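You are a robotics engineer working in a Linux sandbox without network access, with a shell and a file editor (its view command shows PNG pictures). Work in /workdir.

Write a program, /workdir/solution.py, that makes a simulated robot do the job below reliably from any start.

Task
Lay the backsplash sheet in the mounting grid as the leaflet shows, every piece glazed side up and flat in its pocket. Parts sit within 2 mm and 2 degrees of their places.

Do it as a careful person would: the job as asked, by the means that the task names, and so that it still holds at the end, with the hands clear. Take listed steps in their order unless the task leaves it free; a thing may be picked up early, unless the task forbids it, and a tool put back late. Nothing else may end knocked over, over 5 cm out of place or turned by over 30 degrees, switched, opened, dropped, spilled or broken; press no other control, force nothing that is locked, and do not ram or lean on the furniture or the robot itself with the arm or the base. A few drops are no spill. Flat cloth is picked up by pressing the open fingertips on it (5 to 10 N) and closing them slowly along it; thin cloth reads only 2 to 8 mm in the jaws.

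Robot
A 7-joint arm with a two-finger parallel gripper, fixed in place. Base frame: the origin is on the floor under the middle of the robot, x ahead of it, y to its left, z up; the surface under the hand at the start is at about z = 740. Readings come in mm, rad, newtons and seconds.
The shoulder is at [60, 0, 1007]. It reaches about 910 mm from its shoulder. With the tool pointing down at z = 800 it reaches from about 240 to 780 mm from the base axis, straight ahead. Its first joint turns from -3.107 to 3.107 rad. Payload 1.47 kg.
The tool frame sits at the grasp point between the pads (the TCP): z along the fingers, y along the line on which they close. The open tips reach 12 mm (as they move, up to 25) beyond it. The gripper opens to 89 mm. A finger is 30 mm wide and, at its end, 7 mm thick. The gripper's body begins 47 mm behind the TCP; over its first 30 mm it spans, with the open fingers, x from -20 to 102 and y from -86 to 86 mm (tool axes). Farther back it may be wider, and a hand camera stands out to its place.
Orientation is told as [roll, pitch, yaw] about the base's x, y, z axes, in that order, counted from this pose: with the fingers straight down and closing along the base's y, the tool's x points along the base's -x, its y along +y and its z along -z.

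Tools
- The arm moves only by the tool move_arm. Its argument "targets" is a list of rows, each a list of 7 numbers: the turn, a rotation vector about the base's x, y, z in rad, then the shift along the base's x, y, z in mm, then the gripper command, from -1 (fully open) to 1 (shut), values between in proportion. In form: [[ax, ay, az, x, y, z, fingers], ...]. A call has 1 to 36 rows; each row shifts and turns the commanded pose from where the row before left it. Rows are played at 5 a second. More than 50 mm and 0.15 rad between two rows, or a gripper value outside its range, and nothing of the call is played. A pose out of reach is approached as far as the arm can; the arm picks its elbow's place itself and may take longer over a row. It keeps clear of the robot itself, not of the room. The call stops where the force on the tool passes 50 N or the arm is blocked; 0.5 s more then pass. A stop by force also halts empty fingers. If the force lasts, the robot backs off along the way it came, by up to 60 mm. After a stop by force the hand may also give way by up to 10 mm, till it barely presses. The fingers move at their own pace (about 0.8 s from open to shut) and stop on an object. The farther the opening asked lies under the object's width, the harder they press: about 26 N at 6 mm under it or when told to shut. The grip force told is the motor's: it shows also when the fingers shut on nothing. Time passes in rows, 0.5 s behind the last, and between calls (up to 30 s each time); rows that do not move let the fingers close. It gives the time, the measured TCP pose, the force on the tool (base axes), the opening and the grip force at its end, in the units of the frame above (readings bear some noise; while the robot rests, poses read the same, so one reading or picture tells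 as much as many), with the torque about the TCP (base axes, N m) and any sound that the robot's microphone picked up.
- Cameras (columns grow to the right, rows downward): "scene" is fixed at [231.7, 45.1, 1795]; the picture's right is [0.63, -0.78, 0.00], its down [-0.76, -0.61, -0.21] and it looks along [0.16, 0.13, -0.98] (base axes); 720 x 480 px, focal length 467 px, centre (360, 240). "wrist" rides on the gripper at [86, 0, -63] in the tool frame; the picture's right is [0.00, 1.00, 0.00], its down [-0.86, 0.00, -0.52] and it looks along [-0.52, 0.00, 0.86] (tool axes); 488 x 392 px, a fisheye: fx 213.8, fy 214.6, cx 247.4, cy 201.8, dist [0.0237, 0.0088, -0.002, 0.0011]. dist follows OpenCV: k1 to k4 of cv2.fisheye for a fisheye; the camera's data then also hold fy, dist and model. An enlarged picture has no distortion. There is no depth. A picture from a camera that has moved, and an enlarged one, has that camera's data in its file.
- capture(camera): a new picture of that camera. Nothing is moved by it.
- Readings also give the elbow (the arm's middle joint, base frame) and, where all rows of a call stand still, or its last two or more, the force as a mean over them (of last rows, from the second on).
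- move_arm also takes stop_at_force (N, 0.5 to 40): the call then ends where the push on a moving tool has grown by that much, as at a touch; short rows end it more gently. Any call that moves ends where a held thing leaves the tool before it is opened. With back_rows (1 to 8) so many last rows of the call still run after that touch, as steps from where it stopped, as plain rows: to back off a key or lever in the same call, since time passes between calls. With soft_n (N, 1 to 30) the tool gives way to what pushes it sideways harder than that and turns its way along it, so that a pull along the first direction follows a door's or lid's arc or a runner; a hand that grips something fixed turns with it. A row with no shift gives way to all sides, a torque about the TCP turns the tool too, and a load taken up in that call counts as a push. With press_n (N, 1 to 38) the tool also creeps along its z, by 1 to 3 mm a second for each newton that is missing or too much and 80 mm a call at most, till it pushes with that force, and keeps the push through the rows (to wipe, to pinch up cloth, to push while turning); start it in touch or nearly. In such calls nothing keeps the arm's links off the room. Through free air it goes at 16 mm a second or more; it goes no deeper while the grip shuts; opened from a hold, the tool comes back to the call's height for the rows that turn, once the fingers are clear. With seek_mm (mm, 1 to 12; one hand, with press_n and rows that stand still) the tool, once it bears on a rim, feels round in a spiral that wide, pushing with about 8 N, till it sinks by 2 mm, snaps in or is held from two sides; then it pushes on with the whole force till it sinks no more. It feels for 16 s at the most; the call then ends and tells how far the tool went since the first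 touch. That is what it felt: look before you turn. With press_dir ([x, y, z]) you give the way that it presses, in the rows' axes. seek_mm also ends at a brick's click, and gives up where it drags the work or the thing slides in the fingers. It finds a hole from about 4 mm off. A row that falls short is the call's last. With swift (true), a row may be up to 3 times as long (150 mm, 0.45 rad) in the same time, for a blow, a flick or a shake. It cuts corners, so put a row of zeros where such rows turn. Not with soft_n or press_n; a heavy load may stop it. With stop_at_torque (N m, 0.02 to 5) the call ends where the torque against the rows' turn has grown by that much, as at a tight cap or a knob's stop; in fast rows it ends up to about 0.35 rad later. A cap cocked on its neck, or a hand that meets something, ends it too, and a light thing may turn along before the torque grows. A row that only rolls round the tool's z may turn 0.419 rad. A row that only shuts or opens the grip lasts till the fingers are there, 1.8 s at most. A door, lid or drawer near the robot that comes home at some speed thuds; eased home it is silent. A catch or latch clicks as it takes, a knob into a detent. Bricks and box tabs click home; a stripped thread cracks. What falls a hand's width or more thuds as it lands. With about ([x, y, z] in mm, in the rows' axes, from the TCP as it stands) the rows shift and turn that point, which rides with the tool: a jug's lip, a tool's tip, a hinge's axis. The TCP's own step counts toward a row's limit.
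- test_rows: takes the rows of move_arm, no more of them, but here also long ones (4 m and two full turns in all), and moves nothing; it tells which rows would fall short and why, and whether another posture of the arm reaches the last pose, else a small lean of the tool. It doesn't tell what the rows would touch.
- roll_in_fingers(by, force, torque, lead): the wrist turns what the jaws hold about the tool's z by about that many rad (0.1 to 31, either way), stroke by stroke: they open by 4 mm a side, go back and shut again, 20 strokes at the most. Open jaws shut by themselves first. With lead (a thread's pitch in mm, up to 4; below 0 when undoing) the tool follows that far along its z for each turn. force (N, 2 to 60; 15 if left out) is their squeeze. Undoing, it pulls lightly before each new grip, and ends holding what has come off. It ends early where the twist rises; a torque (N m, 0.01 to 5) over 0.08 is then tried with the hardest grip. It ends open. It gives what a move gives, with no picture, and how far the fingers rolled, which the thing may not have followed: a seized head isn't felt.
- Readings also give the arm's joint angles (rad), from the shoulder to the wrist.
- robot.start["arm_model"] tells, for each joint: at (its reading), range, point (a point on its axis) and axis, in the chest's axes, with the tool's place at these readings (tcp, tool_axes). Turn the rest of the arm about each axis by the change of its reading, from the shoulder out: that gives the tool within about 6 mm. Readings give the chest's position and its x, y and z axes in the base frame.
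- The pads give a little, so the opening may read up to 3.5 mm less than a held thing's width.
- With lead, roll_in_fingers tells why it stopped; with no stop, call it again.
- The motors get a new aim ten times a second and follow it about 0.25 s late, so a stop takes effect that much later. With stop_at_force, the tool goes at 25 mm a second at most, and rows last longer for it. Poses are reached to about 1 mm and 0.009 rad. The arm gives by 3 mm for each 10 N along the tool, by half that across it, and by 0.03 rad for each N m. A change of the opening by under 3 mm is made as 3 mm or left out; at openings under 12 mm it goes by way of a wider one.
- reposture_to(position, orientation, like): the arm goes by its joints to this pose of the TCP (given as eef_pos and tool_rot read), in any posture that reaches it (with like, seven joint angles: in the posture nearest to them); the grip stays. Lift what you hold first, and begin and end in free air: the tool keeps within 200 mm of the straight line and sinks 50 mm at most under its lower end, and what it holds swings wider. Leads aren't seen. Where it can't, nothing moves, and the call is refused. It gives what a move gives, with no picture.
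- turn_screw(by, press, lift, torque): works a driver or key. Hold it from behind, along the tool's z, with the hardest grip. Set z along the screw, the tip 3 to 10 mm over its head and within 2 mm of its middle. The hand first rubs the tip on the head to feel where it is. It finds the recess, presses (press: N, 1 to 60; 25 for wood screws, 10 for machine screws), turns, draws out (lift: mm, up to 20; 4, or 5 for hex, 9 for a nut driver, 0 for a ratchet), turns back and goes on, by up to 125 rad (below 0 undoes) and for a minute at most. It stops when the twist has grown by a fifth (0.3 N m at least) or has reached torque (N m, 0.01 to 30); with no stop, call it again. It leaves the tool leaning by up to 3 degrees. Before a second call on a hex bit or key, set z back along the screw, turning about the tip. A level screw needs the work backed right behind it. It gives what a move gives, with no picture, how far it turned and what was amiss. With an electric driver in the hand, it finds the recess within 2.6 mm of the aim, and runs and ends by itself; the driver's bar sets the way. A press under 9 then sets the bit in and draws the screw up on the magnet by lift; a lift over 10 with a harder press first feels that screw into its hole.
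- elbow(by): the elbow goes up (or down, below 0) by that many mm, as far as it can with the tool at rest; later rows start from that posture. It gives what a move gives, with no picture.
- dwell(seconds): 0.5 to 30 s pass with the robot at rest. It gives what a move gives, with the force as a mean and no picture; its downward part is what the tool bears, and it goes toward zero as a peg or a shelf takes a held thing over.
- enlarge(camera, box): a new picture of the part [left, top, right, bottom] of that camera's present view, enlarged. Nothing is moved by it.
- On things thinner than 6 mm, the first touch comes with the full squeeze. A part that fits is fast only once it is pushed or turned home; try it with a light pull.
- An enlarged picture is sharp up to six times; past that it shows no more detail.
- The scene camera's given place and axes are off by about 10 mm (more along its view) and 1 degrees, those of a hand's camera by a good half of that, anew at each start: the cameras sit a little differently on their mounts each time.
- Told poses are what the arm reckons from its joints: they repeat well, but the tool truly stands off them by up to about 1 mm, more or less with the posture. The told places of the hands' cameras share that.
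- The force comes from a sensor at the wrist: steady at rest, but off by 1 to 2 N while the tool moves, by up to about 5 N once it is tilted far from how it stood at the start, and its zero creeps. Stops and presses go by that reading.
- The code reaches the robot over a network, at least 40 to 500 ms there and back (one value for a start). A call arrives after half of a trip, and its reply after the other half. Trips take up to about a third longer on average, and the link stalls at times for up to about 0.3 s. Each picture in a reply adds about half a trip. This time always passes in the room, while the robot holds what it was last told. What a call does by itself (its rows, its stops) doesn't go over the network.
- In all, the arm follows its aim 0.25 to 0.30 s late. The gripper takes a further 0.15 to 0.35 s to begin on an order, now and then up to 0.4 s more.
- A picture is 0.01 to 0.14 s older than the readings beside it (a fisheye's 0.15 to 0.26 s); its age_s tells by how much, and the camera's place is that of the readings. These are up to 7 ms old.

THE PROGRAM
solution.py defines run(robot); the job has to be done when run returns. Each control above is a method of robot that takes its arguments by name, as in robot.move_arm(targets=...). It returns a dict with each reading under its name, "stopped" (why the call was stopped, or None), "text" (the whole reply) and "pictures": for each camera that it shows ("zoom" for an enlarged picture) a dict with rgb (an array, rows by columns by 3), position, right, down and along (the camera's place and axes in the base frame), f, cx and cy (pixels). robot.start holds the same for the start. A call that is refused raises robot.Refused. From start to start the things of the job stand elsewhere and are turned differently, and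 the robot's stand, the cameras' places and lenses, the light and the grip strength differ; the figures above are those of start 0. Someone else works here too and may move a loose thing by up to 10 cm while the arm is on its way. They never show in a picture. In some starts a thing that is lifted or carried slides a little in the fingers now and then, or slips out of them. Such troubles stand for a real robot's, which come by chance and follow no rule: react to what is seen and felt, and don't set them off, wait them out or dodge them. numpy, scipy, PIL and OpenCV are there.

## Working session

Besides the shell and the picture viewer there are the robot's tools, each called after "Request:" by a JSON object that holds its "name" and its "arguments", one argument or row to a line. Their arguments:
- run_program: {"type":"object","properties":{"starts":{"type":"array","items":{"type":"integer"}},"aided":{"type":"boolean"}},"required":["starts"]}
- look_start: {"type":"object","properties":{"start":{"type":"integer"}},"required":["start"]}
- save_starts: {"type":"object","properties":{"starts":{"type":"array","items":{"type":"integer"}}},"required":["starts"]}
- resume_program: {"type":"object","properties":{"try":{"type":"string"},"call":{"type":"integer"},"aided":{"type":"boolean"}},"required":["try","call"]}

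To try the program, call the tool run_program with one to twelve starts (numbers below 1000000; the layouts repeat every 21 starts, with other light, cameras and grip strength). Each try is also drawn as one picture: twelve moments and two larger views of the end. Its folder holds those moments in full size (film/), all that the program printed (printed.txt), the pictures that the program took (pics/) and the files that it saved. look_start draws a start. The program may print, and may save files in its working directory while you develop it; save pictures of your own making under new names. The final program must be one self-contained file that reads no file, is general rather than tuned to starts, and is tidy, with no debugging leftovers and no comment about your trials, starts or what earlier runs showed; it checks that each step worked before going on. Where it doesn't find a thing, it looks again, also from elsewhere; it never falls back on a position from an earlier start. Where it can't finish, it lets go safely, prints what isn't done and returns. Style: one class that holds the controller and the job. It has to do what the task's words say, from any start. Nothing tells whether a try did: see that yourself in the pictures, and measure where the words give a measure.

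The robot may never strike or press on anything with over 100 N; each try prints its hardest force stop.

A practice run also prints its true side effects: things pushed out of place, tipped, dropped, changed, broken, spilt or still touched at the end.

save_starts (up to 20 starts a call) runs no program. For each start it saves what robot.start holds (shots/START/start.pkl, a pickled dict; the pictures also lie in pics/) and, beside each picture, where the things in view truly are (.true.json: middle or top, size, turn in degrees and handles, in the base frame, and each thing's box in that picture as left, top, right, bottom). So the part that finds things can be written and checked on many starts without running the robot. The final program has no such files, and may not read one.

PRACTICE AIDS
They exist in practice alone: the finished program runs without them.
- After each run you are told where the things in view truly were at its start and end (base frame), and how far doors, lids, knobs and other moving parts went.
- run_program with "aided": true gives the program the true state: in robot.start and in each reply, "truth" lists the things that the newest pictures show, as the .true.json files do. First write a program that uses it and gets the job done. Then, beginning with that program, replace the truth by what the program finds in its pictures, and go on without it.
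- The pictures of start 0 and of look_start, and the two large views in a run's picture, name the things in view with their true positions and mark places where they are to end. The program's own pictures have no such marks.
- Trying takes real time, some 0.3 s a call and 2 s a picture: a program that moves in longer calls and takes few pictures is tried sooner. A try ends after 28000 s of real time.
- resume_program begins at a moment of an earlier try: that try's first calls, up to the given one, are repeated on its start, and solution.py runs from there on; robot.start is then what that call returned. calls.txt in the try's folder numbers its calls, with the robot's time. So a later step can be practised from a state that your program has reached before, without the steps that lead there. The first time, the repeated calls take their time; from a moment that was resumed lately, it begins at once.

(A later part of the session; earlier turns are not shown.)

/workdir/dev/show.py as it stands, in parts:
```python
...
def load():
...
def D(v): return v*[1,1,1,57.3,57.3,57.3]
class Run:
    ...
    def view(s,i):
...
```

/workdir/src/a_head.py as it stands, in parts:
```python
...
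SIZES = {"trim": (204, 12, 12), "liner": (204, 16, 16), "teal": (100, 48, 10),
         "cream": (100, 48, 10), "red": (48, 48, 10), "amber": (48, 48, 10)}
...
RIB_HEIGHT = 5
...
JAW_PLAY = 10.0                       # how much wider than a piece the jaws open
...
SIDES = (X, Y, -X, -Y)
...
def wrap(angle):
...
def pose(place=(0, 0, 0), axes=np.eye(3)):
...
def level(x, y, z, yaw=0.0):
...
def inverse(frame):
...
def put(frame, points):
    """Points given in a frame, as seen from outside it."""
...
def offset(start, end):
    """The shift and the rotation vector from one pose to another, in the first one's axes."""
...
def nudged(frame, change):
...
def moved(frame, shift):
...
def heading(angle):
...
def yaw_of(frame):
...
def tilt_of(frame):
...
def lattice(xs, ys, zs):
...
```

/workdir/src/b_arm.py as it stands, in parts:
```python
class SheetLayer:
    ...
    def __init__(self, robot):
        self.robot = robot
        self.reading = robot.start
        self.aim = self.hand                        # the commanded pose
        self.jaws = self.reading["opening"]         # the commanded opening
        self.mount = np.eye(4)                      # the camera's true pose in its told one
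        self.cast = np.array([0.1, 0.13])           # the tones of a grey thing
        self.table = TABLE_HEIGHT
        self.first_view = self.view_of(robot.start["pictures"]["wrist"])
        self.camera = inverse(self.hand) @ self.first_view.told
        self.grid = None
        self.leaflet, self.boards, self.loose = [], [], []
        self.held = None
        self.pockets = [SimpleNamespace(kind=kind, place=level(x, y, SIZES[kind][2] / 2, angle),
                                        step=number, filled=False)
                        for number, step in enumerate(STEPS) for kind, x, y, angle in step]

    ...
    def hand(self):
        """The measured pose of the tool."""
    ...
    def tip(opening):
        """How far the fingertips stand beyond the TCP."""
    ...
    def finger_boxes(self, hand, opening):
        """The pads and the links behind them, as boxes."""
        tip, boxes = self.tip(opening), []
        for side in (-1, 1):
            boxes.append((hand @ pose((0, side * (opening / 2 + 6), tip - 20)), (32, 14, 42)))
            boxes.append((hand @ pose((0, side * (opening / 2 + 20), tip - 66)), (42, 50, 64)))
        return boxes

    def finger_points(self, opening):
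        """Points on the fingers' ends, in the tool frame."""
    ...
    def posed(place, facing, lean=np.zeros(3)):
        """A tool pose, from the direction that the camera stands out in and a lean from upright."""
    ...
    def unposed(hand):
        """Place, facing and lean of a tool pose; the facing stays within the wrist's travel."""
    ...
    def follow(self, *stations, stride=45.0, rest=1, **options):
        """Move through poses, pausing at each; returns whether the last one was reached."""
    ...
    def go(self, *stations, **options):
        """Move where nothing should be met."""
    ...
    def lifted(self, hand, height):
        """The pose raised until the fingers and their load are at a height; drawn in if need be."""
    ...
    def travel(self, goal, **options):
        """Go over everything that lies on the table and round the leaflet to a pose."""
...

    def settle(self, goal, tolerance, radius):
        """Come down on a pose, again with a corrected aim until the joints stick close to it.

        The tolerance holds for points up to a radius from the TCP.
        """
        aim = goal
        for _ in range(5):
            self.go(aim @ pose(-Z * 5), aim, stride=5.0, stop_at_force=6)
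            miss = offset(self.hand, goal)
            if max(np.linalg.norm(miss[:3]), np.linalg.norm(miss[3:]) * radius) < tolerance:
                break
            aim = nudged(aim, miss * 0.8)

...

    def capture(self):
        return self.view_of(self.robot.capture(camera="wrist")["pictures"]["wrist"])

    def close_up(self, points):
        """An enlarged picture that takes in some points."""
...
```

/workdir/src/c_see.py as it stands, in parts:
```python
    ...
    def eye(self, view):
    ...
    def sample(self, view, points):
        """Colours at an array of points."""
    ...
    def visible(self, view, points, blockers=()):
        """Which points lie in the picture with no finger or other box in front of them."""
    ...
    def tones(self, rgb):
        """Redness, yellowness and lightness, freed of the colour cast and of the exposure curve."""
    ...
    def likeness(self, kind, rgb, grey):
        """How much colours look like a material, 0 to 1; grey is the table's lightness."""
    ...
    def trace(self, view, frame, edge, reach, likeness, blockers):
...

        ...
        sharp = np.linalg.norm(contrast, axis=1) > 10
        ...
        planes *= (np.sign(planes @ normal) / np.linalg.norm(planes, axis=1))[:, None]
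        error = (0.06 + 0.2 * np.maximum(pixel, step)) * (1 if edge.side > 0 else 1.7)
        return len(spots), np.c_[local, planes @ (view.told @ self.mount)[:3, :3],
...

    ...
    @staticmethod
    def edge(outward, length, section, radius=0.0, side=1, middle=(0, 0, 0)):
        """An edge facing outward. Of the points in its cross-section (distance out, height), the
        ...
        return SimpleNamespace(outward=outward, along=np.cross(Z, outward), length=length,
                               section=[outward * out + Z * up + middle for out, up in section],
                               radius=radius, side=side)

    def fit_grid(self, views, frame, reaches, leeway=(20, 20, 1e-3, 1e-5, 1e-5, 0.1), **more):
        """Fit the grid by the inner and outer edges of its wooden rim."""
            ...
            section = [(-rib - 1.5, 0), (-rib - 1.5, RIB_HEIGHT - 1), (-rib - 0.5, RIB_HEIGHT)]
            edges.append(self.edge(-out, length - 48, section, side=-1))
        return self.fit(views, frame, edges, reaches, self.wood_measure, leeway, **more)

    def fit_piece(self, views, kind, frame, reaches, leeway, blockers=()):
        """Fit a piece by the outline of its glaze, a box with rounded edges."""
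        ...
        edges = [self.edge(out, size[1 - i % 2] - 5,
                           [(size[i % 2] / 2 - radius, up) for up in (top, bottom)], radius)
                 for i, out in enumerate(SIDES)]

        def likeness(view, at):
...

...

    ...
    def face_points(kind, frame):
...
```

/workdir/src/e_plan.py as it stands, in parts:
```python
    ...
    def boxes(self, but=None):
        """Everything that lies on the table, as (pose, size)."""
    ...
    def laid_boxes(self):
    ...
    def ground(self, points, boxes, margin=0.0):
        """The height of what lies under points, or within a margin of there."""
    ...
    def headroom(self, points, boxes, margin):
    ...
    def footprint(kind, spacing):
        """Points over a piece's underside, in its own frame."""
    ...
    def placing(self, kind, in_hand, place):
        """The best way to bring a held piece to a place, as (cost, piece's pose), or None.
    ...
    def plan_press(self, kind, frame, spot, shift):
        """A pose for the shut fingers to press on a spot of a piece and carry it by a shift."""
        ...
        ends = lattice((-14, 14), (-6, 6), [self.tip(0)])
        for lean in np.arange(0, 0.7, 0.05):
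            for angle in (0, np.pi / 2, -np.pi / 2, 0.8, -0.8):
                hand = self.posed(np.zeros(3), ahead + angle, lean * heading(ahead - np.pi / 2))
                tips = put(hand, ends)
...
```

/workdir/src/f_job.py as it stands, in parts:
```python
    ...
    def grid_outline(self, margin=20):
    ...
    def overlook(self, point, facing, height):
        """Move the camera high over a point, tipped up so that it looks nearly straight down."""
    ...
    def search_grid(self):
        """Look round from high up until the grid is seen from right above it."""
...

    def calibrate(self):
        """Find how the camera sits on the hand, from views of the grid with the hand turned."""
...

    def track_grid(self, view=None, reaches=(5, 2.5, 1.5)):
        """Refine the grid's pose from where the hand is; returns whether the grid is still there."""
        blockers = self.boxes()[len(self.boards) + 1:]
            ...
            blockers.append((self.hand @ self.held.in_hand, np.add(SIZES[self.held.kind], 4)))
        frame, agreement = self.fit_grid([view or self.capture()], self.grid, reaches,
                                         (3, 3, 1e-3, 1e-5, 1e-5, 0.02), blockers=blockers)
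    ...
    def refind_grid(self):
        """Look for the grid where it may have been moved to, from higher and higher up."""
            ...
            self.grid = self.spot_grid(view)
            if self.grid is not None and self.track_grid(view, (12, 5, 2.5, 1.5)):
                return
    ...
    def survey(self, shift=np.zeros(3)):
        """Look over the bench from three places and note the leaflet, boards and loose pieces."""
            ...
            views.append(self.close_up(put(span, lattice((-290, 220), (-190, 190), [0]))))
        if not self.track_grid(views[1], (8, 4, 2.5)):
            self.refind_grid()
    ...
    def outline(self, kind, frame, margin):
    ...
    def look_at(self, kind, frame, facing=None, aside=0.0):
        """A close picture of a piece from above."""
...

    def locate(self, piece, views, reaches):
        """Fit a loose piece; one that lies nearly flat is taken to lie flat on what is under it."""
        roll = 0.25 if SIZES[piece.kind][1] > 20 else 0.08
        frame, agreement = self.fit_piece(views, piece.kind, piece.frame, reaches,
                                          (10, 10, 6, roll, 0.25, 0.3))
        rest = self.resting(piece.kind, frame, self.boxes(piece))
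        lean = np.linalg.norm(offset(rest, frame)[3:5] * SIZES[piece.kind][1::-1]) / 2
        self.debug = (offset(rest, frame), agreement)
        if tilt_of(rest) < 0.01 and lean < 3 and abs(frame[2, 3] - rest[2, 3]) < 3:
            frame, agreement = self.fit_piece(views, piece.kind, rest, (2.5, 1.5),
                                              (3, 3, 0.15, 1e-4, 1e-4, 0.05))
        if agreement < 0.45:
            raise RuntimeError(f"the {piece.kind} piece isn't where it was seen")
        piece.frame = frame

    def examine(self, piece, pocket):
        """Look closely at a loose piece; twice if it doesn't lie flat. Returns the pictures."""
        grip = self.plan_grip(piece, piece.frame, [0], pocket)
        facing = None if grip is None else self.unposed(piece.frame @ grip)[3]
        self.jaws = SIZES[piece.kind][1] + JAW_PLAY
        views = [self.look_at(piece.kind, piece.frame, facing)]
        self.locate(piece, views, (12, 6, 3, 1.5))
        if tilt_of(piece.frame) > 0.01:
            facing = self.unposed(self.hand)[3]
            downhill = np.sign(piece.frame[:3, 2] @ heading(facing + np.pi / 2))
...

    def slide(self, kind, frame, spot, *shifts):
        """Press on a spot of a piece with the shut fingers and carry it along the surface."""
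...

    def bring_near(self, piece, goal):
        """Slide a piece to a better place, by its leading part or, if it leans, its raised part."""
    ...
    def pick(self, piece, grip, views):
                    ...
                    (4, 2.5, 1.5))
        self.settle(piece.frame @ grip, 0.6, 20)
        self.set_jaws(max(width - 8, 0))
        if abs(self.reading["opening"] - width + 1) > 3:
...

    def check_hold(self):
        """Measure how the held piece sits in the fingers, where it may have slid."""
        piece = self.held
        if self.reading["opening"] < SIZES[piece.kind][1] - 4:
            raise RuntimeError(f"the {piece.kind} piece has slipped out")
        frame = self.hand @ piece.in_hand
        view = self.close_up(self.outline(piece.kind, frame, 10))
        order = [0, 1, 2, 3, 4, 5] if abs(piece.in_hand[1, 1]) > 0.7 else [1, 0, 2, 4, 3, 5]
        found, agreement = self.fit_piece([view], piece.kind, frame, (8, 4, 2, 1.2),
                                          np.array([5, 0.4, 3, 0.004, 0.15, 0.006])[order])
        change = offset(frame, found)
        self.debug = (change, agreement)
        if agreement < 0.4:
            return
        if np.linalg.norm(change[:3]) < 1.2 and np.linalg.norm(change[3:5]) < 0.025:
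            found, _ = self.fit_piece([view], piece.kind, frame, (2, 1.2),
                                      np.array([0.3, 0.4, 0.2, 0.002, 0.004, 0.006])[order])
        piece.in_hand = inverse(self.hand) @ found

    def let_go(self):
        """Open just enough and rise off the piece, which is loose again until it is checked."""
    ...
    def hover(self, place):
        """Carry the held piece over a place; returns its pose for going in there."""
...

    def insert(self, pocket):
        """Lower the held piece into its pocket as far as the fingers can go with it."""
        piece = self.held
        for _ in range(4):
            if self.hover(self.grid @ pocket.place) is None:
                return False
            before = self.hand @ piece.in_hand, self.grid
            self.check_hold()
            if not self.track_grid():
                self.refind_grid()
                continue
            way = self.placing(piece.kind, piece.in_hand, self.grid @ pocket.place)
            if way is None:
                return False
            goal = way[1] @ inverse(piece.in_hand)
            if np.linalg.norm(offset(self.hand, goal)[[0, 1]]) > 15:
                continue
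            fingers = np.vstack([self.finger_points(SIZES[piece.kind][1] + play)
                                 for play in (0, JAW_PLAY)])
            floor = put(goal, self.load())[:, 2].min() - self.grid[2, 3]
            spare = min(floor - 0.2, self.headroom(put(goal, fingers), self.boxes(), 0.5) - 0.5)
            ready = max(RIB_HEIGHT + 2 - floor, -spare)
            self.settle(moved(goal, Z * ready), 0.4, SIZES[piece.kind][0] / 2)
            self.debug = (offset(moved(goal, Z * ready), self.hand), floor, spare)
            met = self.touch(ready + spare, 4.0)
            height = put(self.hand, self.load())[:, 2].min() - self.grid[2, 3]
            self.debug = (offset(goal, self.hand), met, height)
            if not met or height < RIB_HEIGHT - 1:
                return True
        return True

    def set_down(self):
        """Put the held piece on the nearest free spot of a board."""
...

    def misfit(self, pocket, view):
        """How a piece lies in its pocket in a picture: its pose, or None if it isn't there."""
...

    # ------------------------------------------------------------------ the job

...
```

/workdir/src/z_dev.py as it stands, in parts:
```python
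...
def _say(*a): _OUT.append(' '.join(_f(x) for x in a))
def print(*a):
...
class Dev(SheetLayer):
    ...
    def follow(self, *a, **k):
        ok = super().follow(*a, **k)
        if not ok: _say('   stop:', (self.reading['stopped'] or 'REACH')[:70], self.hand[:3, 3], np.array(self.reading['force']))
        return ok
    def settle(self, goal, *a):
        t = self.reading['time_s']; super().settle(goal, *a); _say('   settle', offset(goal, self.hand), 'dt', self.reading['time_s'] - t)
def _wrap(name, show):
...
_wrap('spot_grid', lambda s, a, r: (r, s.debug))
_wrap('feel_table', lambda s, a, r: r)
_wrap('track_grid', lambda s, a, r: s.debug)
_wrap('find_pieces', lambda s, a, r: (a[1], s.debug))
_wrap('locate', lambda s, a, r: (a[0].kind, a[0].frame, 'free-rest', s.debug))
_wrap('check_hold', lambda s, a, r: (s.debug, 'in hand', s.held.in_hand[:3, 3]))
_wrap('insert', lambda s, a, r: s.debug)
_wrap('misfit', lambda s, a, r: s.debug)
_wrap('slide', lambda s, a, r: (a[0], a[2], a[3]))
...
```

View /workdir/tmp/m.png

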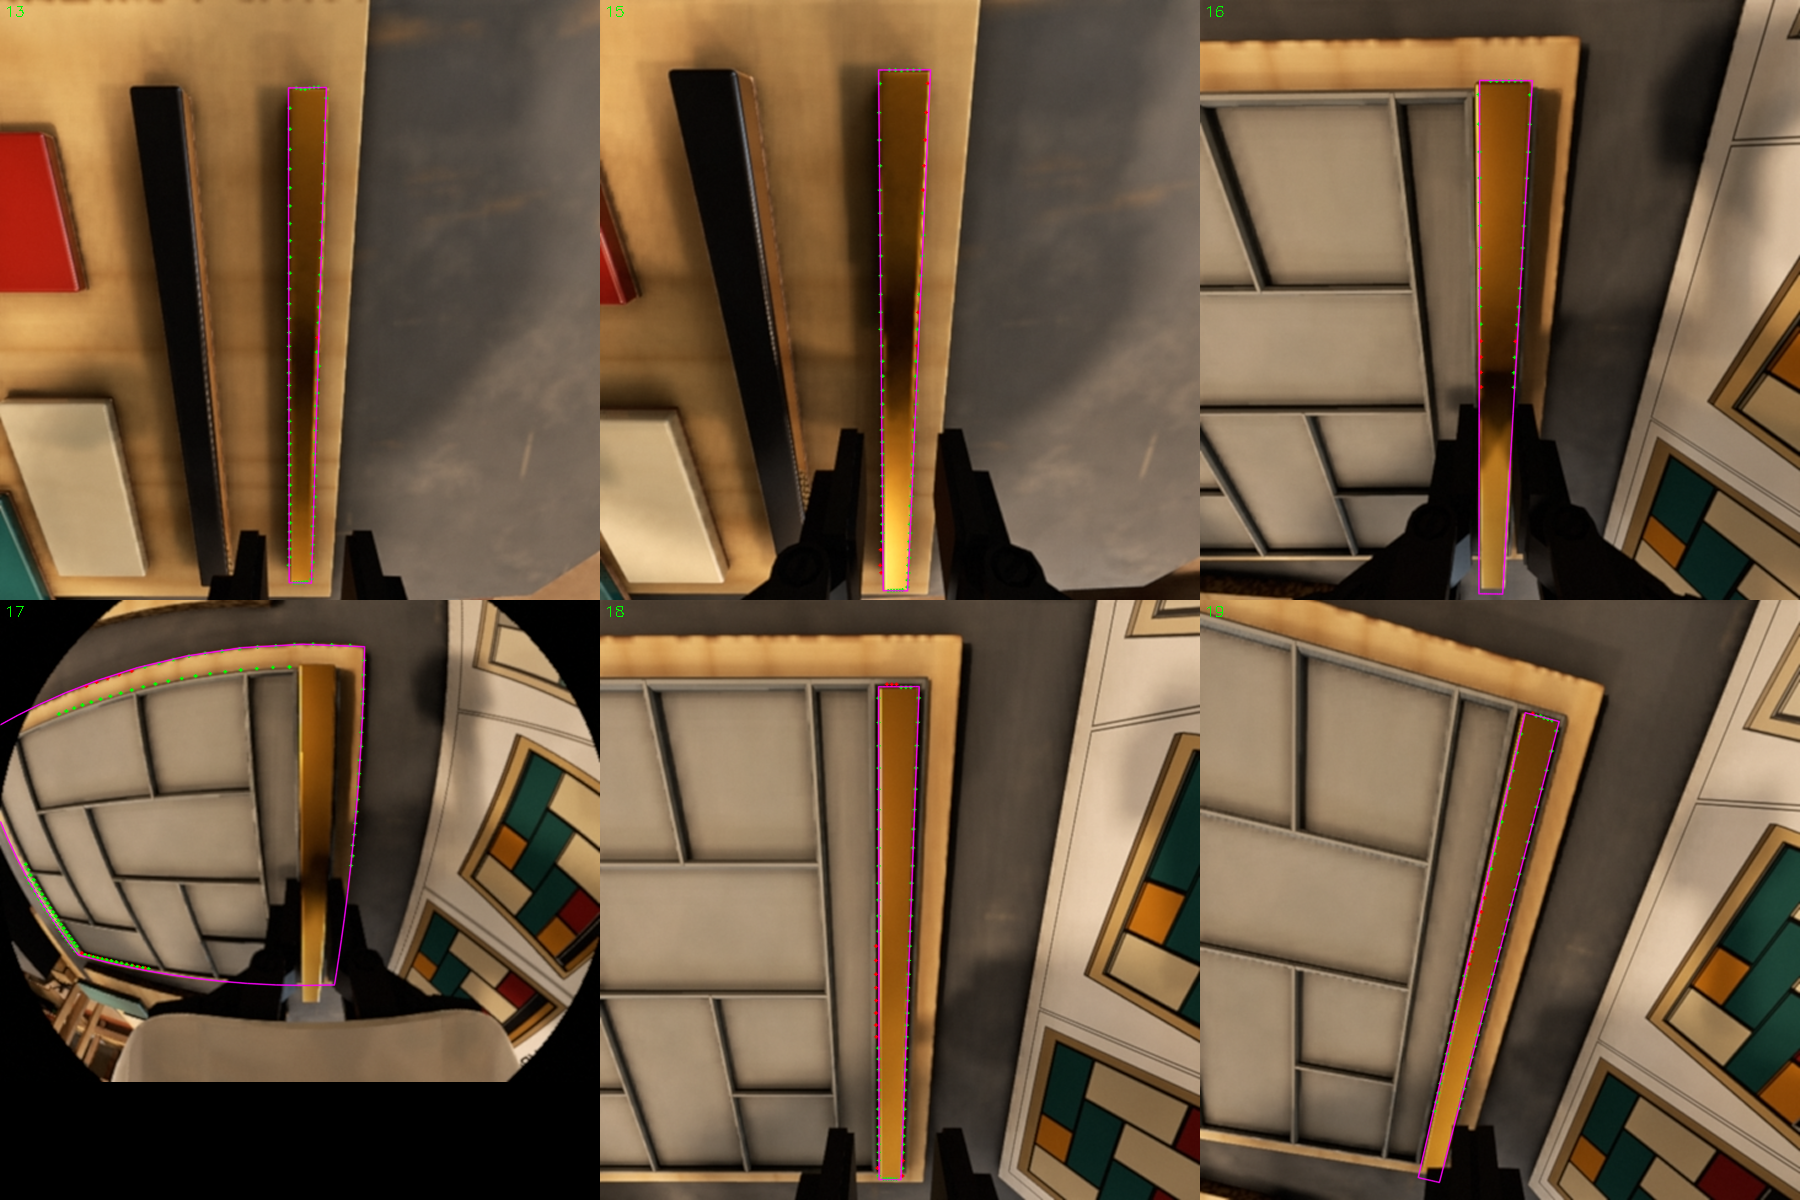

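```bash
cd /workdir; python3 - <<'EOF'
s=open('src/b_arm.py').read()
s=s.replace("""            boxes.append((hand @ pose((0, side * (opening / 2 + 6), tip - 20)), (32, 14, 42)))
            boxes.append((hand @ pose((0, side * (opening / 2 + 20), tip - 66)), (42, 50, 64)))""",
"""            boxes.append((hand @ pose((0, side * (opening / 2 + 6.5), tip - 20)), (32, 14, 42)))
            boxes.append((hand @ pose((0, side * (opening / 2 + 24), tip - 66)), (42, 46, 64)))""")
open('src/b_arm.py','w').write(s)
EOF
cd dev; cat > t6.py <<'EOF'
from show import *
R=Run(11); j=R.j; G=R.L[7]['fits'][-1]['out'][0]
for i in list(range(3,8))+[11,12]+list(range(16,22))+[25,26]:
    v=R.view(i); bl=[(G@level(0,118,6),(206,14,14))] if i>17 else []
    if i in (16,17): bl=[(v.hand@pose((0,0,26)),(208,16,16))]
    T,q=j.fit_grid([v],G,(4,2,1.5),(3,3,1e-3,1e-5,1e-5,.02),blockers=bl)
    res=[]
    for vv,rows in j.marks:
        sf=inverse(v.told@j.mount)@T; r=np.sum(rows[:,3:6]*put(sf,rows[:,:3]),1); res.append(np.median(r) if len(r) else np.nan)
    print(i,'dist' in v.lens,put(inverse(G),j.eye(v)).round(),round(np.degrees(wrap(yaw_of(v.hand)-yaw_of(G)))),D(offset(G,T))[[0,1,5]],round(q,2),np.array(res))
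EOF
python3 t6.py
```

```text
3 False [  4.  -9. 378.] 90 [ 0.18 -0.44  0.01] 0.94 [ 0.16  0.06  0.21  0.25  0.28  0.2   0.24 -0.71]
4 False [ 74. -11. 327.] 176 [-0.14  0.03 -0.01] 1.0 [-0.14 -0.37  0.04  0.02 -0.02  0.05 -0.01 -1.03]
5 False [-75.  -9. 328.] 90 [ 0.13 -0.01  0.01] 0.9 [-0.01 -0.95  0.08  0.09  0.21  1.3   0.01 -0.87]
6 False [-21.  -5. 328.] 4 [0.04 0.14 0.02] 1.0 [ 0.01  0.03  0.06  0.09  0.07  0.53 -0.02 -0.55]
7 False [ -3.  -5. 327.] 50 [-0.13 -0.11 -0.03] 0.98 [-0.08 -0.8  -0.    0.34  0.1   0.57 -0.12 -0.52]
11 True [ 87. -33. 127.] 0 [-0.42 -0.03  0.01] 1.0 [ 0.08  0.26  0.24 -0.87  0.06 -1.2   0.12 -0.92]
12 True [ 88. -34. 127.] 0 [-0.51 -0.03  0.02] 1.0 [ 0.07  0.15  0.2  -0.75  0.07 -1.44  0.13 -1.04]
16 False [-89. 114. 116.] 180 [ 0.88  0.33 -0.05] 1.0 [  nan   nan -0.     nan  0.03  0.1    nan   nan]
17 True [-89. 114. 116.] 180 [ 0.45 -0.08 -0.28] 0.73 [ 2.36 -0.87  0.02   nan  0.34  0.16 -0.06 -0.83]
18 False [-67. 113. 186.] -180 [ 0.45  0.13 -0.1 ] 0.72 [ 0.23 -0.43  0.02  1.24  0.11  0.04   nan   nan]
19 False [-64. 100. 183.] -168 [ 0.36  0.46 -0.11] 0.88 [ 0.24 -0.26  0.02  0.81  0.06  0.08   nan   nan]
20 False [-63. 100. 184.] -167 [ 0.6   0.42 -0.19] 0.91 [ 0.32 -0.44  0.08  0.72  0.08  0.05   nan   nan]
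21 False [-64. 100. 184.] -168 [ 0.19  0.52 -0.13] 0.9 [ 0.34 -0.35  0.06  0.78  0.11  0.05   nan   nan]
25 False [-68. 114. 189.] -180 [ 0.55  0.29 -0.04] 0.72 [-0.07 -0.14  0.03  1.25  0.03  0.17   nan   nan]
26 False [-68.  60. 179.] -179 [ 0.37 -0.1  -0.15] 1.0 [ 0.35 -0.19 -0.01   nan  0.11  0.05   nan   nan]
```

```bash
cd /workdir; python3 - <<'EOF'
import re
s=open('src/c_see.py').read()
s=s.replace("error = (0.06 + 0.2 * np.maximum(pixel, step)) * (1 if edge.side > 0 else 1.7)","error = edge.error + 0.2 * np.maximum(pixel, step)")
s=s.replace("def edge(outward, length, section, radius=0.0, side=1, middle=(0, 0, 0)):","def edge(outward, length, section, radius=0.0, side=1, error=0.08):")
s=s.replace("section=[outward * out + Z * up + middle for out, up in section],\n                               radius=radius, side=side)","section=[outward * out + Z * up for out, up in section],\n                               radius=radius, side=side, error=error)")
s=s.replace("edges.append(self.edge(-out, length - 48, section, side=-1))","edges.append(self.edge(-out, length - 48, section, side=-1, error=0.7))")
s=s.replace("""                           [(size[i % 2] / 2 - radius, up) for up in (top, bottom)], radius)""","""                           [(size[i % 2] / 2 - radius, up) for up in (top, bottom)], radius,
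                           error=0.15)""")
open('src/c_see.py','w').write(s)

s=open('src/b_arm.py').read()
a=s.index("    def settle("); b=s.index("    def capture(")
s=s[:a]+'''    def settle(self, goal, tolerances):
        """Come down on a pose, again with a corrected aim until the joints stick close to it."""
        aim = goal
        for _ in range(5):
            if not self.follow(aim @ pose(-Z * 6), aim, stride=6.0, stop_at_force=5):
                return False
            miss = offset(self.hand, goal)
            self.trail.append(miss)
            if np.all(np.abs(miss) < tolerances):
                break
            aim = nudged(aim, miss * 0.8)
        return True

    def touch(self, distance, force=2.0):
        """Move straight down until something is felt; returns whether it was."""
        return not self.follow(moved(self.aim, -Z * distance), stride=1.0, rest=0,
                               stop_at_force=force)

'''+s[b:]
s=s.replace("        self.held = None\n        self.pockets","        self.held = None\n        self.trail = []\n        self.pockets")
open('src/b_arm.py','w').write(s)

s=open('src/f_job.py').read()
a=s.index("    def calibrate("); b=s.index("    def track_grid(")
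s=s[:a]+'''    def calibrate(self, views):
        """Fit the grid, and how the camera sits on the hand, to pictures from different poses."""
        self.grid, agreement = self.fit_grid(views, self.grid, (24, 12, 5, 3, 2),
                                             mount_leeway=[5, 5, 8, 0.012, 0.012, 0.012])
        if agreement < 0.8:
            raise RuntimeError("the pictures of the grid don't agree")

    def learn_bench(self):
        """Find the grid, calibrate the camera on it, survey the bench and feel its height."""
        self.mount, views = np.eye(4), []
        self.search_grid()
        facing = yaw_of(self.grid) + np.pi / 2
        for x, angle in ((0, 0), (70, 1.5), (-70, -1.5)):
            self.go(self.overlook(put(self.grid, (x, -10, 0)), facing + angle, 360), rest=2)
            views.append(self.close_up(self.grid_outline(30)))
            self.calibrate(views)
        self.survey()

        self.jaws = 0.0
        for angle in (1.5, -1.5):
            spot = put(self.grid, (0, -40, self.tip(0) + 35))
            self.travel(self.posed(spot, facing + angle), rest=2)
            views.append(self.capture())
            if not self.track_grid(views[-1]):
                raise RuntimeError("the grid has been moved")
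        self.go(moved(self.aim, -Z * 27), stop_at_force=4)
        if not self.touch(16):
            raise RuntimeError("the grid's floor wasn't felt")
        error = Z * (self.hand[2, 3] - self.tip(0) - self.grid[2, 3])
        self.go(moved(self.aim, Z * 70), rest=2)
        views.append(self.capture())
        if not self.track_grid(views[-1]):
            raise RuntimeError("the grid has been moved")
        self.table += error[2]
        self.grid = moved(self.grid, error)
        self.boards = [(moved(frame, error), size) for frame, size in self.boards]
        self.calibrate(views)

    def prepare(self):
        for _ in range(4):
            try:
                return self.learn_bench()
            except RuntimeError as trouble:
                print(f"Looking again: {trouble}")
                self.follow(self.lifted(self.aim, self.table + 280))
        raise RuntimeError("the grid couldn't be made out")

'''+s[b:]
s=s.replace('''    def track_grid(self, view=None, reaches=(5, 2.5, 1.5)):
        """Refine the grid's pose from where the hand is; returns whether the grid is still there."""''','''    def track_grid(self, *views, reaches=(5, 2.5, 1.5)):
        """Refine the grid's pose in pictures; returns whether the grid is still there."""''')
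s=s.replace("self.fit_grid([view or self.capture()], self.grid, reaches,","self.fit_grid(views, self.grid, reaches,")
s=s.replace("self.track_grid(view, (12, 5, 2.5, 1.5))","self.track_grid(view, reaches=(12, 5, 2.5, 1.5))").replace("self.track_grid(views[1], (8, 4, 2.5))","self.track_grid(views[1], reaches=(8, 4, 2.5))")

a=s.index("    def locate("); b=s.index("    def examine(")
s=s[:a]+'''    def locate(self, piece, views, reaches):
        """Fit a loose piece: flat on what is under it if that suits the pictures, else freely."""
        length, width, height = SIZES[piece.kind]
        frame, agreement = self.fit_piece(views, piece.kind, piece.frame, reaches,
                                          (10, 10, 6, 0.25 if width > 20 else 0.06, 0.25, 0.3))
        self.debug = [frame, agreement]
        under = self.ground(put(frame, self.footprint(piece.kind, 10)), self.boxes(piece), -2.0)
        levels = set(np.round(under, 1))
        if np.any(np.isclose(under, self.grid[2, 3] + RIB_HEIGHT)):
            levels.add(self.grid[2, 3])
        free, needed = frame, agreement - 0.2
        for z in levels:
            if tilt_of(free) < 0.17 and abs(z + height / 2 - free[2, 3]) < 3 + length / 50:
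                flat = level(*free[:2, 3], z + height / 2, yaw_of(free))
                flat, support = self.fit_piece(views, piece.kind, flat, (4, 2, 1.2),
                                               (3, 3, 0.15, 1e-4, 1e-4, 0.05))
                self.debug += [z, support]
                if support > needed:
                    frame, agreement, needed = flat, support, support
        if agreement < 0.45:
            raise RuntimeError(f"the {piece.kind} piece isn't where it was seen")
        piece.frame = frame

'''+s[b:]
s=s.replace("""        self.settle(piece.frame @ grip, 0.6, 20)
""","""        if not self.settle(piece.frame @ grip, (1.5, 1.0, 0.45, 0.012, 0.012, 0.02)):
            raise RuntimeError(f"something is in the way of taking the {kind} piece")
""")
a=s.index("    def check_hold("); b=s.index("    def let_go(")
s=s[:a]+'''    def check_hold(self):
        """Measure how the held piece sits in the fingers, where it may have slid."""
        piece = self.held
        if self.reading["opening"] < SIZES[piece.kind][1] - 4:
            raise RuntimeError(f"the {piece.kind} piece has slipped out")
        frame = self.hand @ piece.in_hand
        view = self.close_up(self.outline(piece.kind, frame, 14))
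        order = [0, 1, 2, 3, 4, 5] if abs(piece.in_hand[1, 1]) > 0.7 else [1, 0, 2, 4, 3, 5]
        steady, support = self.fit_piece([view], piece.kind, frame, (3, 2, 1.2),
                                         np.array([1.5, 0.5, 0.2, 0.002, 0.003, 0.006])[order])
        slid, agreement = self.fit_piece([view], piece.kind, frame, (10, 5, 2, 1.2),
                                         np.array([6, 0.5, 2, 0.002, 0.1, 0.006])[order])
        self.debug = (offset(frame, steady), support, offset(frame, slid), agreement)
        if max(support, agreement) > 0.4:
            piece.in_hand = inverse(self.hand) @ (slid if agreement > support + 0.15 else steady)
        return view

'''+s[b:]
a=s.index("    def insert("); b=s.index("    def set_down(")
s=s[:a]+'''    def insert(self, pocket):
        """Lower the held piece into its pocket as far as the fingers can go with it."""
        piece, tries = self.held, 0
        length, width, _ = SIZES[piece.kind]
        fingers = np.vstack([self.finger_points(width + play) for play in (0, JAW_PLAY)])
        for _ in range(6):
            if self.hover(self.grid @ pocket.place) is None:
                return False
            if not self.track_grid(self.check_hold(), self.capture()):
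                self.refind_grid()
                continue
            frame = self.placing(piece.kind, piece.in_hand, self.grid @ pocket.place)
            if frame is None:
                return False
            goal = frame[1] @ inverse(piece.in_hand)
            if np.linalg.norm(offset(self.hand, goal)[:2]) > 15:
                continue
            bottom = put(goal, self.load())[:, 2].min() - self.grid[2, 3]
            lowest = max(-bottom - 0.5, 0.5 - self.headroom(put(goal, fingers), self.boxes(), 0.5))
            ready = max(RIB_HEIGHT + 1.5 - bottom, lowest)
            self.trail = []
            self.settle(moved(goal, Z * ready), (0.4, 0.4, 0.7, 0.02, 0.01, 0.6 / length))
            met = self.touch(self.hand[2, 3] - goal[2, 3] - lowest, 4.0)
            self.debug = (offset(goal, self.hand), met, lowest)
            tries += 1
            if not met or self.hand[2, 3] - goal[2, 3] + bottom < RIB_HEIGHT - 1.5 or tries == 2:
                return True
        return False

'''+s[b:]
a=s.index("    def misfit("); b=s.index("    # ------------------------------------------------------------------ the job")
s=s[:a]+'''    def shows(self, view, kind, frame):
        """The share of a piece's face that has its colour in a picture."""
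        points = self.face_points(kind, frame)
        rgb = self.sample(view, points)[self.visible(view, points)]
        if len(rgb) == 0:
            return 0.0
        floor = np.median(self.tones(rgb)[2]) + (1.3 if kind == "liner" else -1.7)
        return self.likeness(kind, rgb, floor).mean()

    def confirm(self, pocket):
        """Feel and see that a piece lies flat in its pocket; work it in with a fingertip if not."""
        kind, place = pocket.kind, self.grid @ pocket.place
        middle = Z * SIZES[kind][2] / 2
        for _ in range(4):
            proud = self.feel(kind, place, middle, np.zeros(3))
            self.go(moved(self.aim, Z * 15), stride=15.0, rest=0)
            if proud is None or proud < -2.5:
                return False
            view = self.look_at(kind, place, self.unposed(self.hand)[3])
            leeway = (1, 1, 0.2, 0.002, 0.002, 0.01) if proud < 1.3 else (4, 4, 3, 0.1, 0.05, 0.05)
            frame, agreement = self.fit_piece([view], kind, moved(place, Z * proud), (5, 2.5, 1.5),
                                              leeway, self.laid_boxes())
            self.debug = (proud, offset(place, frame), agreement, self.shows(view, kind, frame))
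            home = (place[:3, 3] - frame[:3, 3]) * (1, 1, 0)
            if agreement < 0.4:
                return False
            if proud < 1.3 and np.linalg.norm(home) < 2:
                return True
            ring = [home + 1.5 * self.grid[:3, :3] @ way for way in SIDES]
            self.slide(kind, frame, middle, home, *ring, home)
        return False

'''+s[b:]
a=s.index("    def slide("); b=s.index("    def bring_near(")
s=s[:a]+'''    def feel(self, kind, frame, spot, shift):
        """Touch a spot of a piece with the shut fingers; returns how much higher it was, or None."""
        hand = self.plan_press(kind, frame, spot, shift)
        self.jaws = 0.0
        if np.linalg.norm(self.aim[:2, 3] - hand[:2, 3]) > 30:
            self.travel(moved(hand, Z * 18))
        else:
            self.go(moved(hand, Z * 18))
        if self.follow(moved(hand, Z * 7), stop_at_force=4, rest=0) and not self.touch(13):
            return None
        tips = lattice((-14, 14), (-6, 6), [self.tip(0)])
        return put(self.hand, tips)[:, 2].mean() - put(hand, tips)[:, 2].mean()

    def slide(self, kind, frame, spot, *shifts):
        """Press on a spot of a piece with the shut fingers and carry it along the surface."""
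        if self.feel(kind, frame, spot, shifts[-1]) is None:
            raise RuntimeError(f"the {kind} piece wasn't felt")
        pressing = dict(press_n=4, press_dir=[0, 0, -1])
        self.follow(self.aim, rest=2, **pressing)
        self.follow(*[moved(self.aim, shift) for shift in shifts], stride=4.0, **pressing)
        self.go(moved(self.aim, Z * 20), stride=10.0)

'''+s[b:]
open('src/f_job.py','w').write(s)

s=open('src/e_plan.py').read()
s=s.replace("""        for lean in np.arange(0, 0.7, 0.05):
            for angle in (0, np.pi / 2, -np.pi / 2, 0.8, -0.8):
                hand = self.posed(np.zeros(3), ahead + angle, lean * heading(ahead - np.pi / 2))""","""        facings = [ahead + angle for angle in (0, np.pi / 2, -np.pi / 2, 0.8, -0.8)]
        if not shift.any():
            facings.insert(0, self.unposed(self.aim)[3])
        for lean in np.arange(0, 0.7, 0.05):
            for facing in facings:
                hand = self.posed(np.zeros(3), facing, lean * heading(ahead - np.pi / 2))""")
open('src/e_plan.py','w').write(s)

s=open('src/z_dev.py').read()
s=s.replace("_wrap('feel_table', lambda s, a, r: r)\n","_wrap('learn_bench', lambda s, a, r: s.table)\n").replace("_wrap('misfit', lambda s, a, r: s.debug)","_wrap('confirm', lambda s, a, r: s.debug)\n_wrap('feel', lambda s, a, r: r)")
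s=s.replace("""        t = self.reading['time_s']; super().settle(goal, *a); _say('   settle', offset(goal, self.hand), 'dt', self.reading['time_s'] - t)""",
"""        self.trail = []; r = super().settle(goal, *a); _say('   settle', r, [m[:3] for m in self.trail[:-1]], offset(goal, self.hand)); return r""")
s=s.replace("if not ok: _say(","if not ok and 'changed by as much' not in str(self.reading['stopped']): _say(")
s=s.replace("'free-rest', s.debug","'| free', s.debug")
open('src/z_dev.py','w').write(s)
EOF
./build.sh dev; python3 dev/show.py 11 3 400 28r 29r 30r
```

```text
1353 ../solution.py
```

Request:
{"name": "run_program", "arguments": {
  "starts": [0]
}}

```text
start 0: the program ran to its end; ended at 689 s after 428 calls; force stops 0; side effects: none; picture: runs/012_start0/film.png
truly, at the start (base frame, mm): tile mounting grid middle [512.0, 152.0, 748.0], turned -87.0 degrees; herringbone tile middle [396.0, 350.0, 757.0], turned -10.0 degrees; herringbone tile middle [422.0, 429.0, 757.0], turned -4.0 degrees; herringbone tile middle [483.0, 536.0, 757.0], turned 106.0 degrees; herringbone tile middle [548.0, 340.0, 757.0], turned -4.0 degrees; herringbone tile middle [387.0, -56.0, 757.0], turned -5.0 degrees; herringbone tile middle [431.0, -122.0, 757.0], turned -5.0 degrees; accent tile middle [521.0, 418.0, 757.0], turned 114.0 degrees; accent tile middle [556.0, -53.0, 757.0], turned -5.0 degrees; accent tile middle [548.0, -133.0, 757.0], turned -5.0 degrees; accent tile middle [561.0, 500.0, 757.0], turned -4.0 degrees; pencil liner middle [475.0, -189.0, 760.0], turned -5.0 degrees; brass edge trim middle [471.0, -235.0, 758.0], turned -5.0 degrees; tile board middle [488.0, 425.0, 746.0], turned -94.0 degrees
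truly, at the end (base frame, mm): tile mounting grid middle [512.0, 152.0, 748.0], turned -87.0 degrees; herringbone tile middle [396.0, 350.0, 757.0], turned -10.0 degrees; herringbone tile middle [422.0, 429.0, 757.0], turned -4.0 degrees; herringbone tile middle [483.0, 536.0, 757.0], turned 106.0 degrees; herringbone tile middle [548.0, 340.0, 757.0], turned -4.0 degrees; herringbone tile middle [428.0, -24.0, 757.0], turned -12.0 degrees; herringbone tile middle [431.0, -122.0, 757.0], turned -5.0 degrees; accent tile middle [521.0, 418.0, 757.0], turned 114.0 degrees; accent tile middle [556.0, -53.0, 757.0], turned -5.0 degrees; accent tile middle [548.0, -133.0, 757.0], turned -5.0 degrees; accent tile middle [561.0, 500.0, 757.0], turned -4.0 degrees; pencil liner middle [612.0, 157.0, 760.0], turned 93.0 degrees; brass edge trim middle [630.0, 158.0, 758.0], turned 93.0 degrees; trim board middle [480.0, -132.0, 746.0], turned -95.0 degrees; backsplash leaflet middle [784.0, 261.0, 873.0], turned -86.0 degrees
Stopped: a teal piece couldn't be laid
Not laid: teal, teal, teal, cream, cream, cream, red, red, amber, amber
```

View /workdir/tmp/m.png

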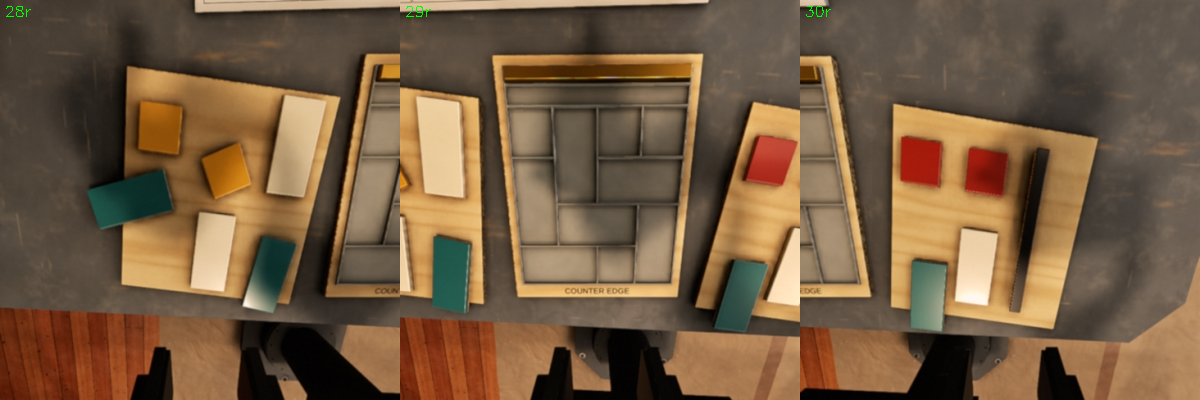

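```bash
cd /workdir; cut -c1-220 runs/012_start0/dev.txt | grep -v find_pieces | head -64
```

```text
   spot_grid [515.7 146.  752. ] yaw-87.0 tilt0.0 0.48 #1
   spot_grid [512.8 142.6 752. ] yaw-87.0 tilt0.0 0.53 #2
   cal [513.55 148.01 752.  ] yaw-86.8 tilt0.0 1.00 [  0.28   1.53 -10.59   0.09  -0.41  -0.14]
   cal [511.71 152.51 752.  ] yaw-86.7 tilt0.0 1.00 [ -4.17   2.19 -10.21  -0.02  -0.42  -0.2 ]
   cal [512.21 152.39 752.  ] yaw-87.1 tilt0.0 1.00 [-3.49  2.75 -9.76  0.08 -0.63  0.16]
   track_grid [-0.27 -0.07  0.   -0.    0.    0.01] 1.00 #8
   track_grid [ 0.8   0.25  0.    0.   -0.   -0.03] 1.00 #9
   track_grid [-0.39  0.09 -0.   -0.    0.    0.11] 1.00 #10
   track_grid [ 0.04 -0.12 -0.   -0.   -0.   -0.08] 1.00 #11
   cal [512.27 152.3  751.94] yaw-86.9 tilt0.0 0.99 [-3.68  2.74 -9.88  0.07 -0.55  0.05]
   learn_bench 739.94 #11
   locate trim [ 470.96 -234.93  757.96] yaw-5.0 tilt0.0 | free [ 472.38 -235.19  754.91] yaw-5.1 tilt3.1 1.00 751.90 0.93 #12
   locate trim [ 471.   -235.01  758.06] yaw-5.2 tilt0.0 | free [ 471.29 -235.16  757.31] yaw-5.2 tilt1.4 1.00 751.90 1.00 #13
   settle True  [ 0.46 -0.45 -0.12 -0.17 -0.11 -0.31]
   pick [ 0.    0.   25.42] pitch 0.00 open 12.00 19.30 [-0.46  0.   25.64] #13
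   check_hold [-0.32 -0.32 -0.07  0.   -0.05 -0.57] 0.80 [ 0.21 -0.43 -2.32  0.    1.39 -0.59] 0.91 in hand [-0.78  0.32 25.71] #14
   track_grid [ 0.29  0.02  0.    0.   -0.   -0.15] 0.83 #15
   settle True [-0.7  -0.36 -0.15] [ 0.3   0.34 -0.15 -0.11  0.11 -0.12]
   insert [ 0.12  0.03 -0.15  0.    0.05  0.17] False -0.50 #15
   feel 0.00 #15
   confirm 0.00 [ 0.4  -0.51  0.01  0.    0.    0.31] 0.98 1.00 #16
   fill ===== trim t 84.70 [ 0.6  -0.44  0.26 -1.56] #16
   locate liner [ 479.71 -189.56  752.54] yaw-5.3 tilt8.1 | free [ 479.71 -189.56  752.54] yaw-5.3 tilt8.1 0.99 #17
   locate liner [ 475.25 -189.26  759.98] yaw-5.3 tilt0.0 | free [ 476.19 -187.46  758.34] yaw-5.3 tilt6.2 0.78 751.90 0.91 #18
   locate liner [ 475.26 -189.3   759.98] yaw-5.2 tilt0.0 | free [ 475.09 -187.07  761.48] yaw-5.4 tilt3.9 0.63 751.90 0.78 #19
   settle True [ 1.03 -0.29 -0.77] [ 0.13 -0.12 -0.32  0.11  0.   -0.11]
   pick [ 0.    0.   26.99] pitch 0.00 open 16.10 19.30 [-0.09  0.   27.42] #19
   check_hold [-0.82 -0.04 -0.01  0.    0.05 -0.31] 0.96 [-0.77 -1.5  -0.35  0.01  0.24 -0.35] 0.76 in hand [-0.91  0.04 27.42] #20
   track_grid [-0.05  0.03  0.   -0.   -0.    0.16] 1.00 #21
   settle True [ 0.28  1.3  -0.67] [0.23 0.4  0.24] [0.43 0.31 0.24] [-0.33 -0.23  0.33] [-0.45 -0.11  0.47 -0.17  0.06 -0.34]
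   insert [-0.13 -0.29 -2.63 -0.23 -0.17 -0.05] False 2.11 #21
   feel 0.00 #21
   confirm 0.00 [ 0.17  1.72 -0.   -0.   -0.    0.07] 0.50 1.00 #22
   fill ===== liner t 122.60 [ 0.56 -0.37  0.19 -1.51] #22
   locate teal [386.84 -55.52 756.92] yaw-4.6 tilt0.0 | free [387.19 -55.61 756.5 ] yaw-4.7 tilt2.1 1.00 751.90 1.00 #23
   locate teal [386.78 -55.63 756.99] yaw-4.7 tilt0.0 | free [386.41 -55.33 758.48] yaw-4.3 tilt1.8 0.79 751.90 0.75 #24
   settle True [-0.26 -0.35  0.6 ] [ 0.14  0.16  0.    0.06  0.11 -0.04]
   pick [ 0.    0.   23.92] pitch 0.00 open 48.00 25.90 [-0.18  0.   24.01] #24
   check_hold [-0.56 -0.39  0.13  0.    0.17 -0.07] 1.00 [-0.62 -0.4   0.07  0.    0.34 -0.08] 1.00 in hand [-0.74  0.39 23.88] #25
   track_grid [-0.    0.22  0.   -0.   -0.   -0.1 ] 0.00 #26
   spot_grid [512.53 153.54 751.94] yaw-87.0 tilt0.0 0.29 #27
   track_grid [ 1.77  0.36 -0.   -0.    0.   -0.53] 1.00 #27
   check_hold [ 0.59 -0.23  0.02  0.    0.05 -0.08] 0.97 [ 0.49 -0.26 -0.13  0.    0.2  -0.12] 0.97 in hand [-0.16  0.63 23.86] #28
   track_grid [-0.   -0.32  0.   -0.   -0.    0.51] 0.00 #29
   spot_grid [512.83 154.37 751.94] yaw-87.0 tilt0.0 0.29 #30
   track_grid [ 2.01 -0.29 -0.   -0.    0.    0.03] 1.00 #30
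   check_hold [-0.09 -0.23 -0.07  0.01 -0.02  0.  ] 0.93 [-0.18 -0.25 -0.21  0.    0.05  0.  ] 0.93 in hand [-0.25  0.86 23.92] #31
   track_grid [ 0.   -0.37  0.    0.    0.   -0.05] 0.00 #32
   spot_grid [511.53 154.59 751.94] yaw-87.0 tilt0.0 0.29 #33
   track_grid [ 2.4   0.82 -0.   -0.    0.    0.06] 1.00 #33
   check_hold [-0.03  0.1  -0.04  0.01  0.01  0.02] 0.97 [-0.09  0.09 -0.15  0.01  0.07  0.05] 0.97 in hand [-0.28  0.76 23.97] #34
   track_grid [ 0.    0.1   0.   -0.   -0.   -0.07] 0.00 #35
   spot_grid [510.91 154.67 751.94] yaw-87.0 tilt0.0 0.29 #36
   track_grid [ 2.36  1.61 -0.    0.    0.    0.03] 1.00 #36
   check_hold [-0.01  0.4   0.04  0.01  0.08 -0.01] 0.93 [-0.06  0.41 -0.03  0.01  0.17 -0.02] 0.96 in hand [-0.29  0.36 23.92] #37
   track_grid [-0.   -0.37 -0.    0.    0.    0.1 ] 0.00 #38
   spot_grid [488.71 182.97 751.94] yaw-3.0 tilt0.0 0.28 #39
   track_grid [ 0.8  -8.15  0.   -0.   -0.    5.27] 0.37 #39
   spot_grid [510.71 153.87 751.94] yaw-87.0 tilt0.0 0.34 #40
   track_grid [ 1.51  1.61 -0.    0.    0.   -0.02] 1.00 #40
   check_hold [-0.08  0.05 -0.02  0.01  0.04  0.05] 0.93 [-0.14  0.06 -0.13  0.01  0.15  0.05] 1.00 in hand [-0.37  0.31 23.94] #41
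   track_grid [-0.    0.11  0.   -0.   -0.   -0.  ] 0.00 #42
   spot_grid [511.73 154.06 751.94] yaw-87.0 tilt0.0 0.29 #43
   track_grid [ 1.59  0.18 -0.    0.    0.   -0.05] 1.00 #43
```

```bash
cd /workdir; python3 dev/show.py 12 3 600 17 18 20 22 24 26
```

```text
(no output)
```

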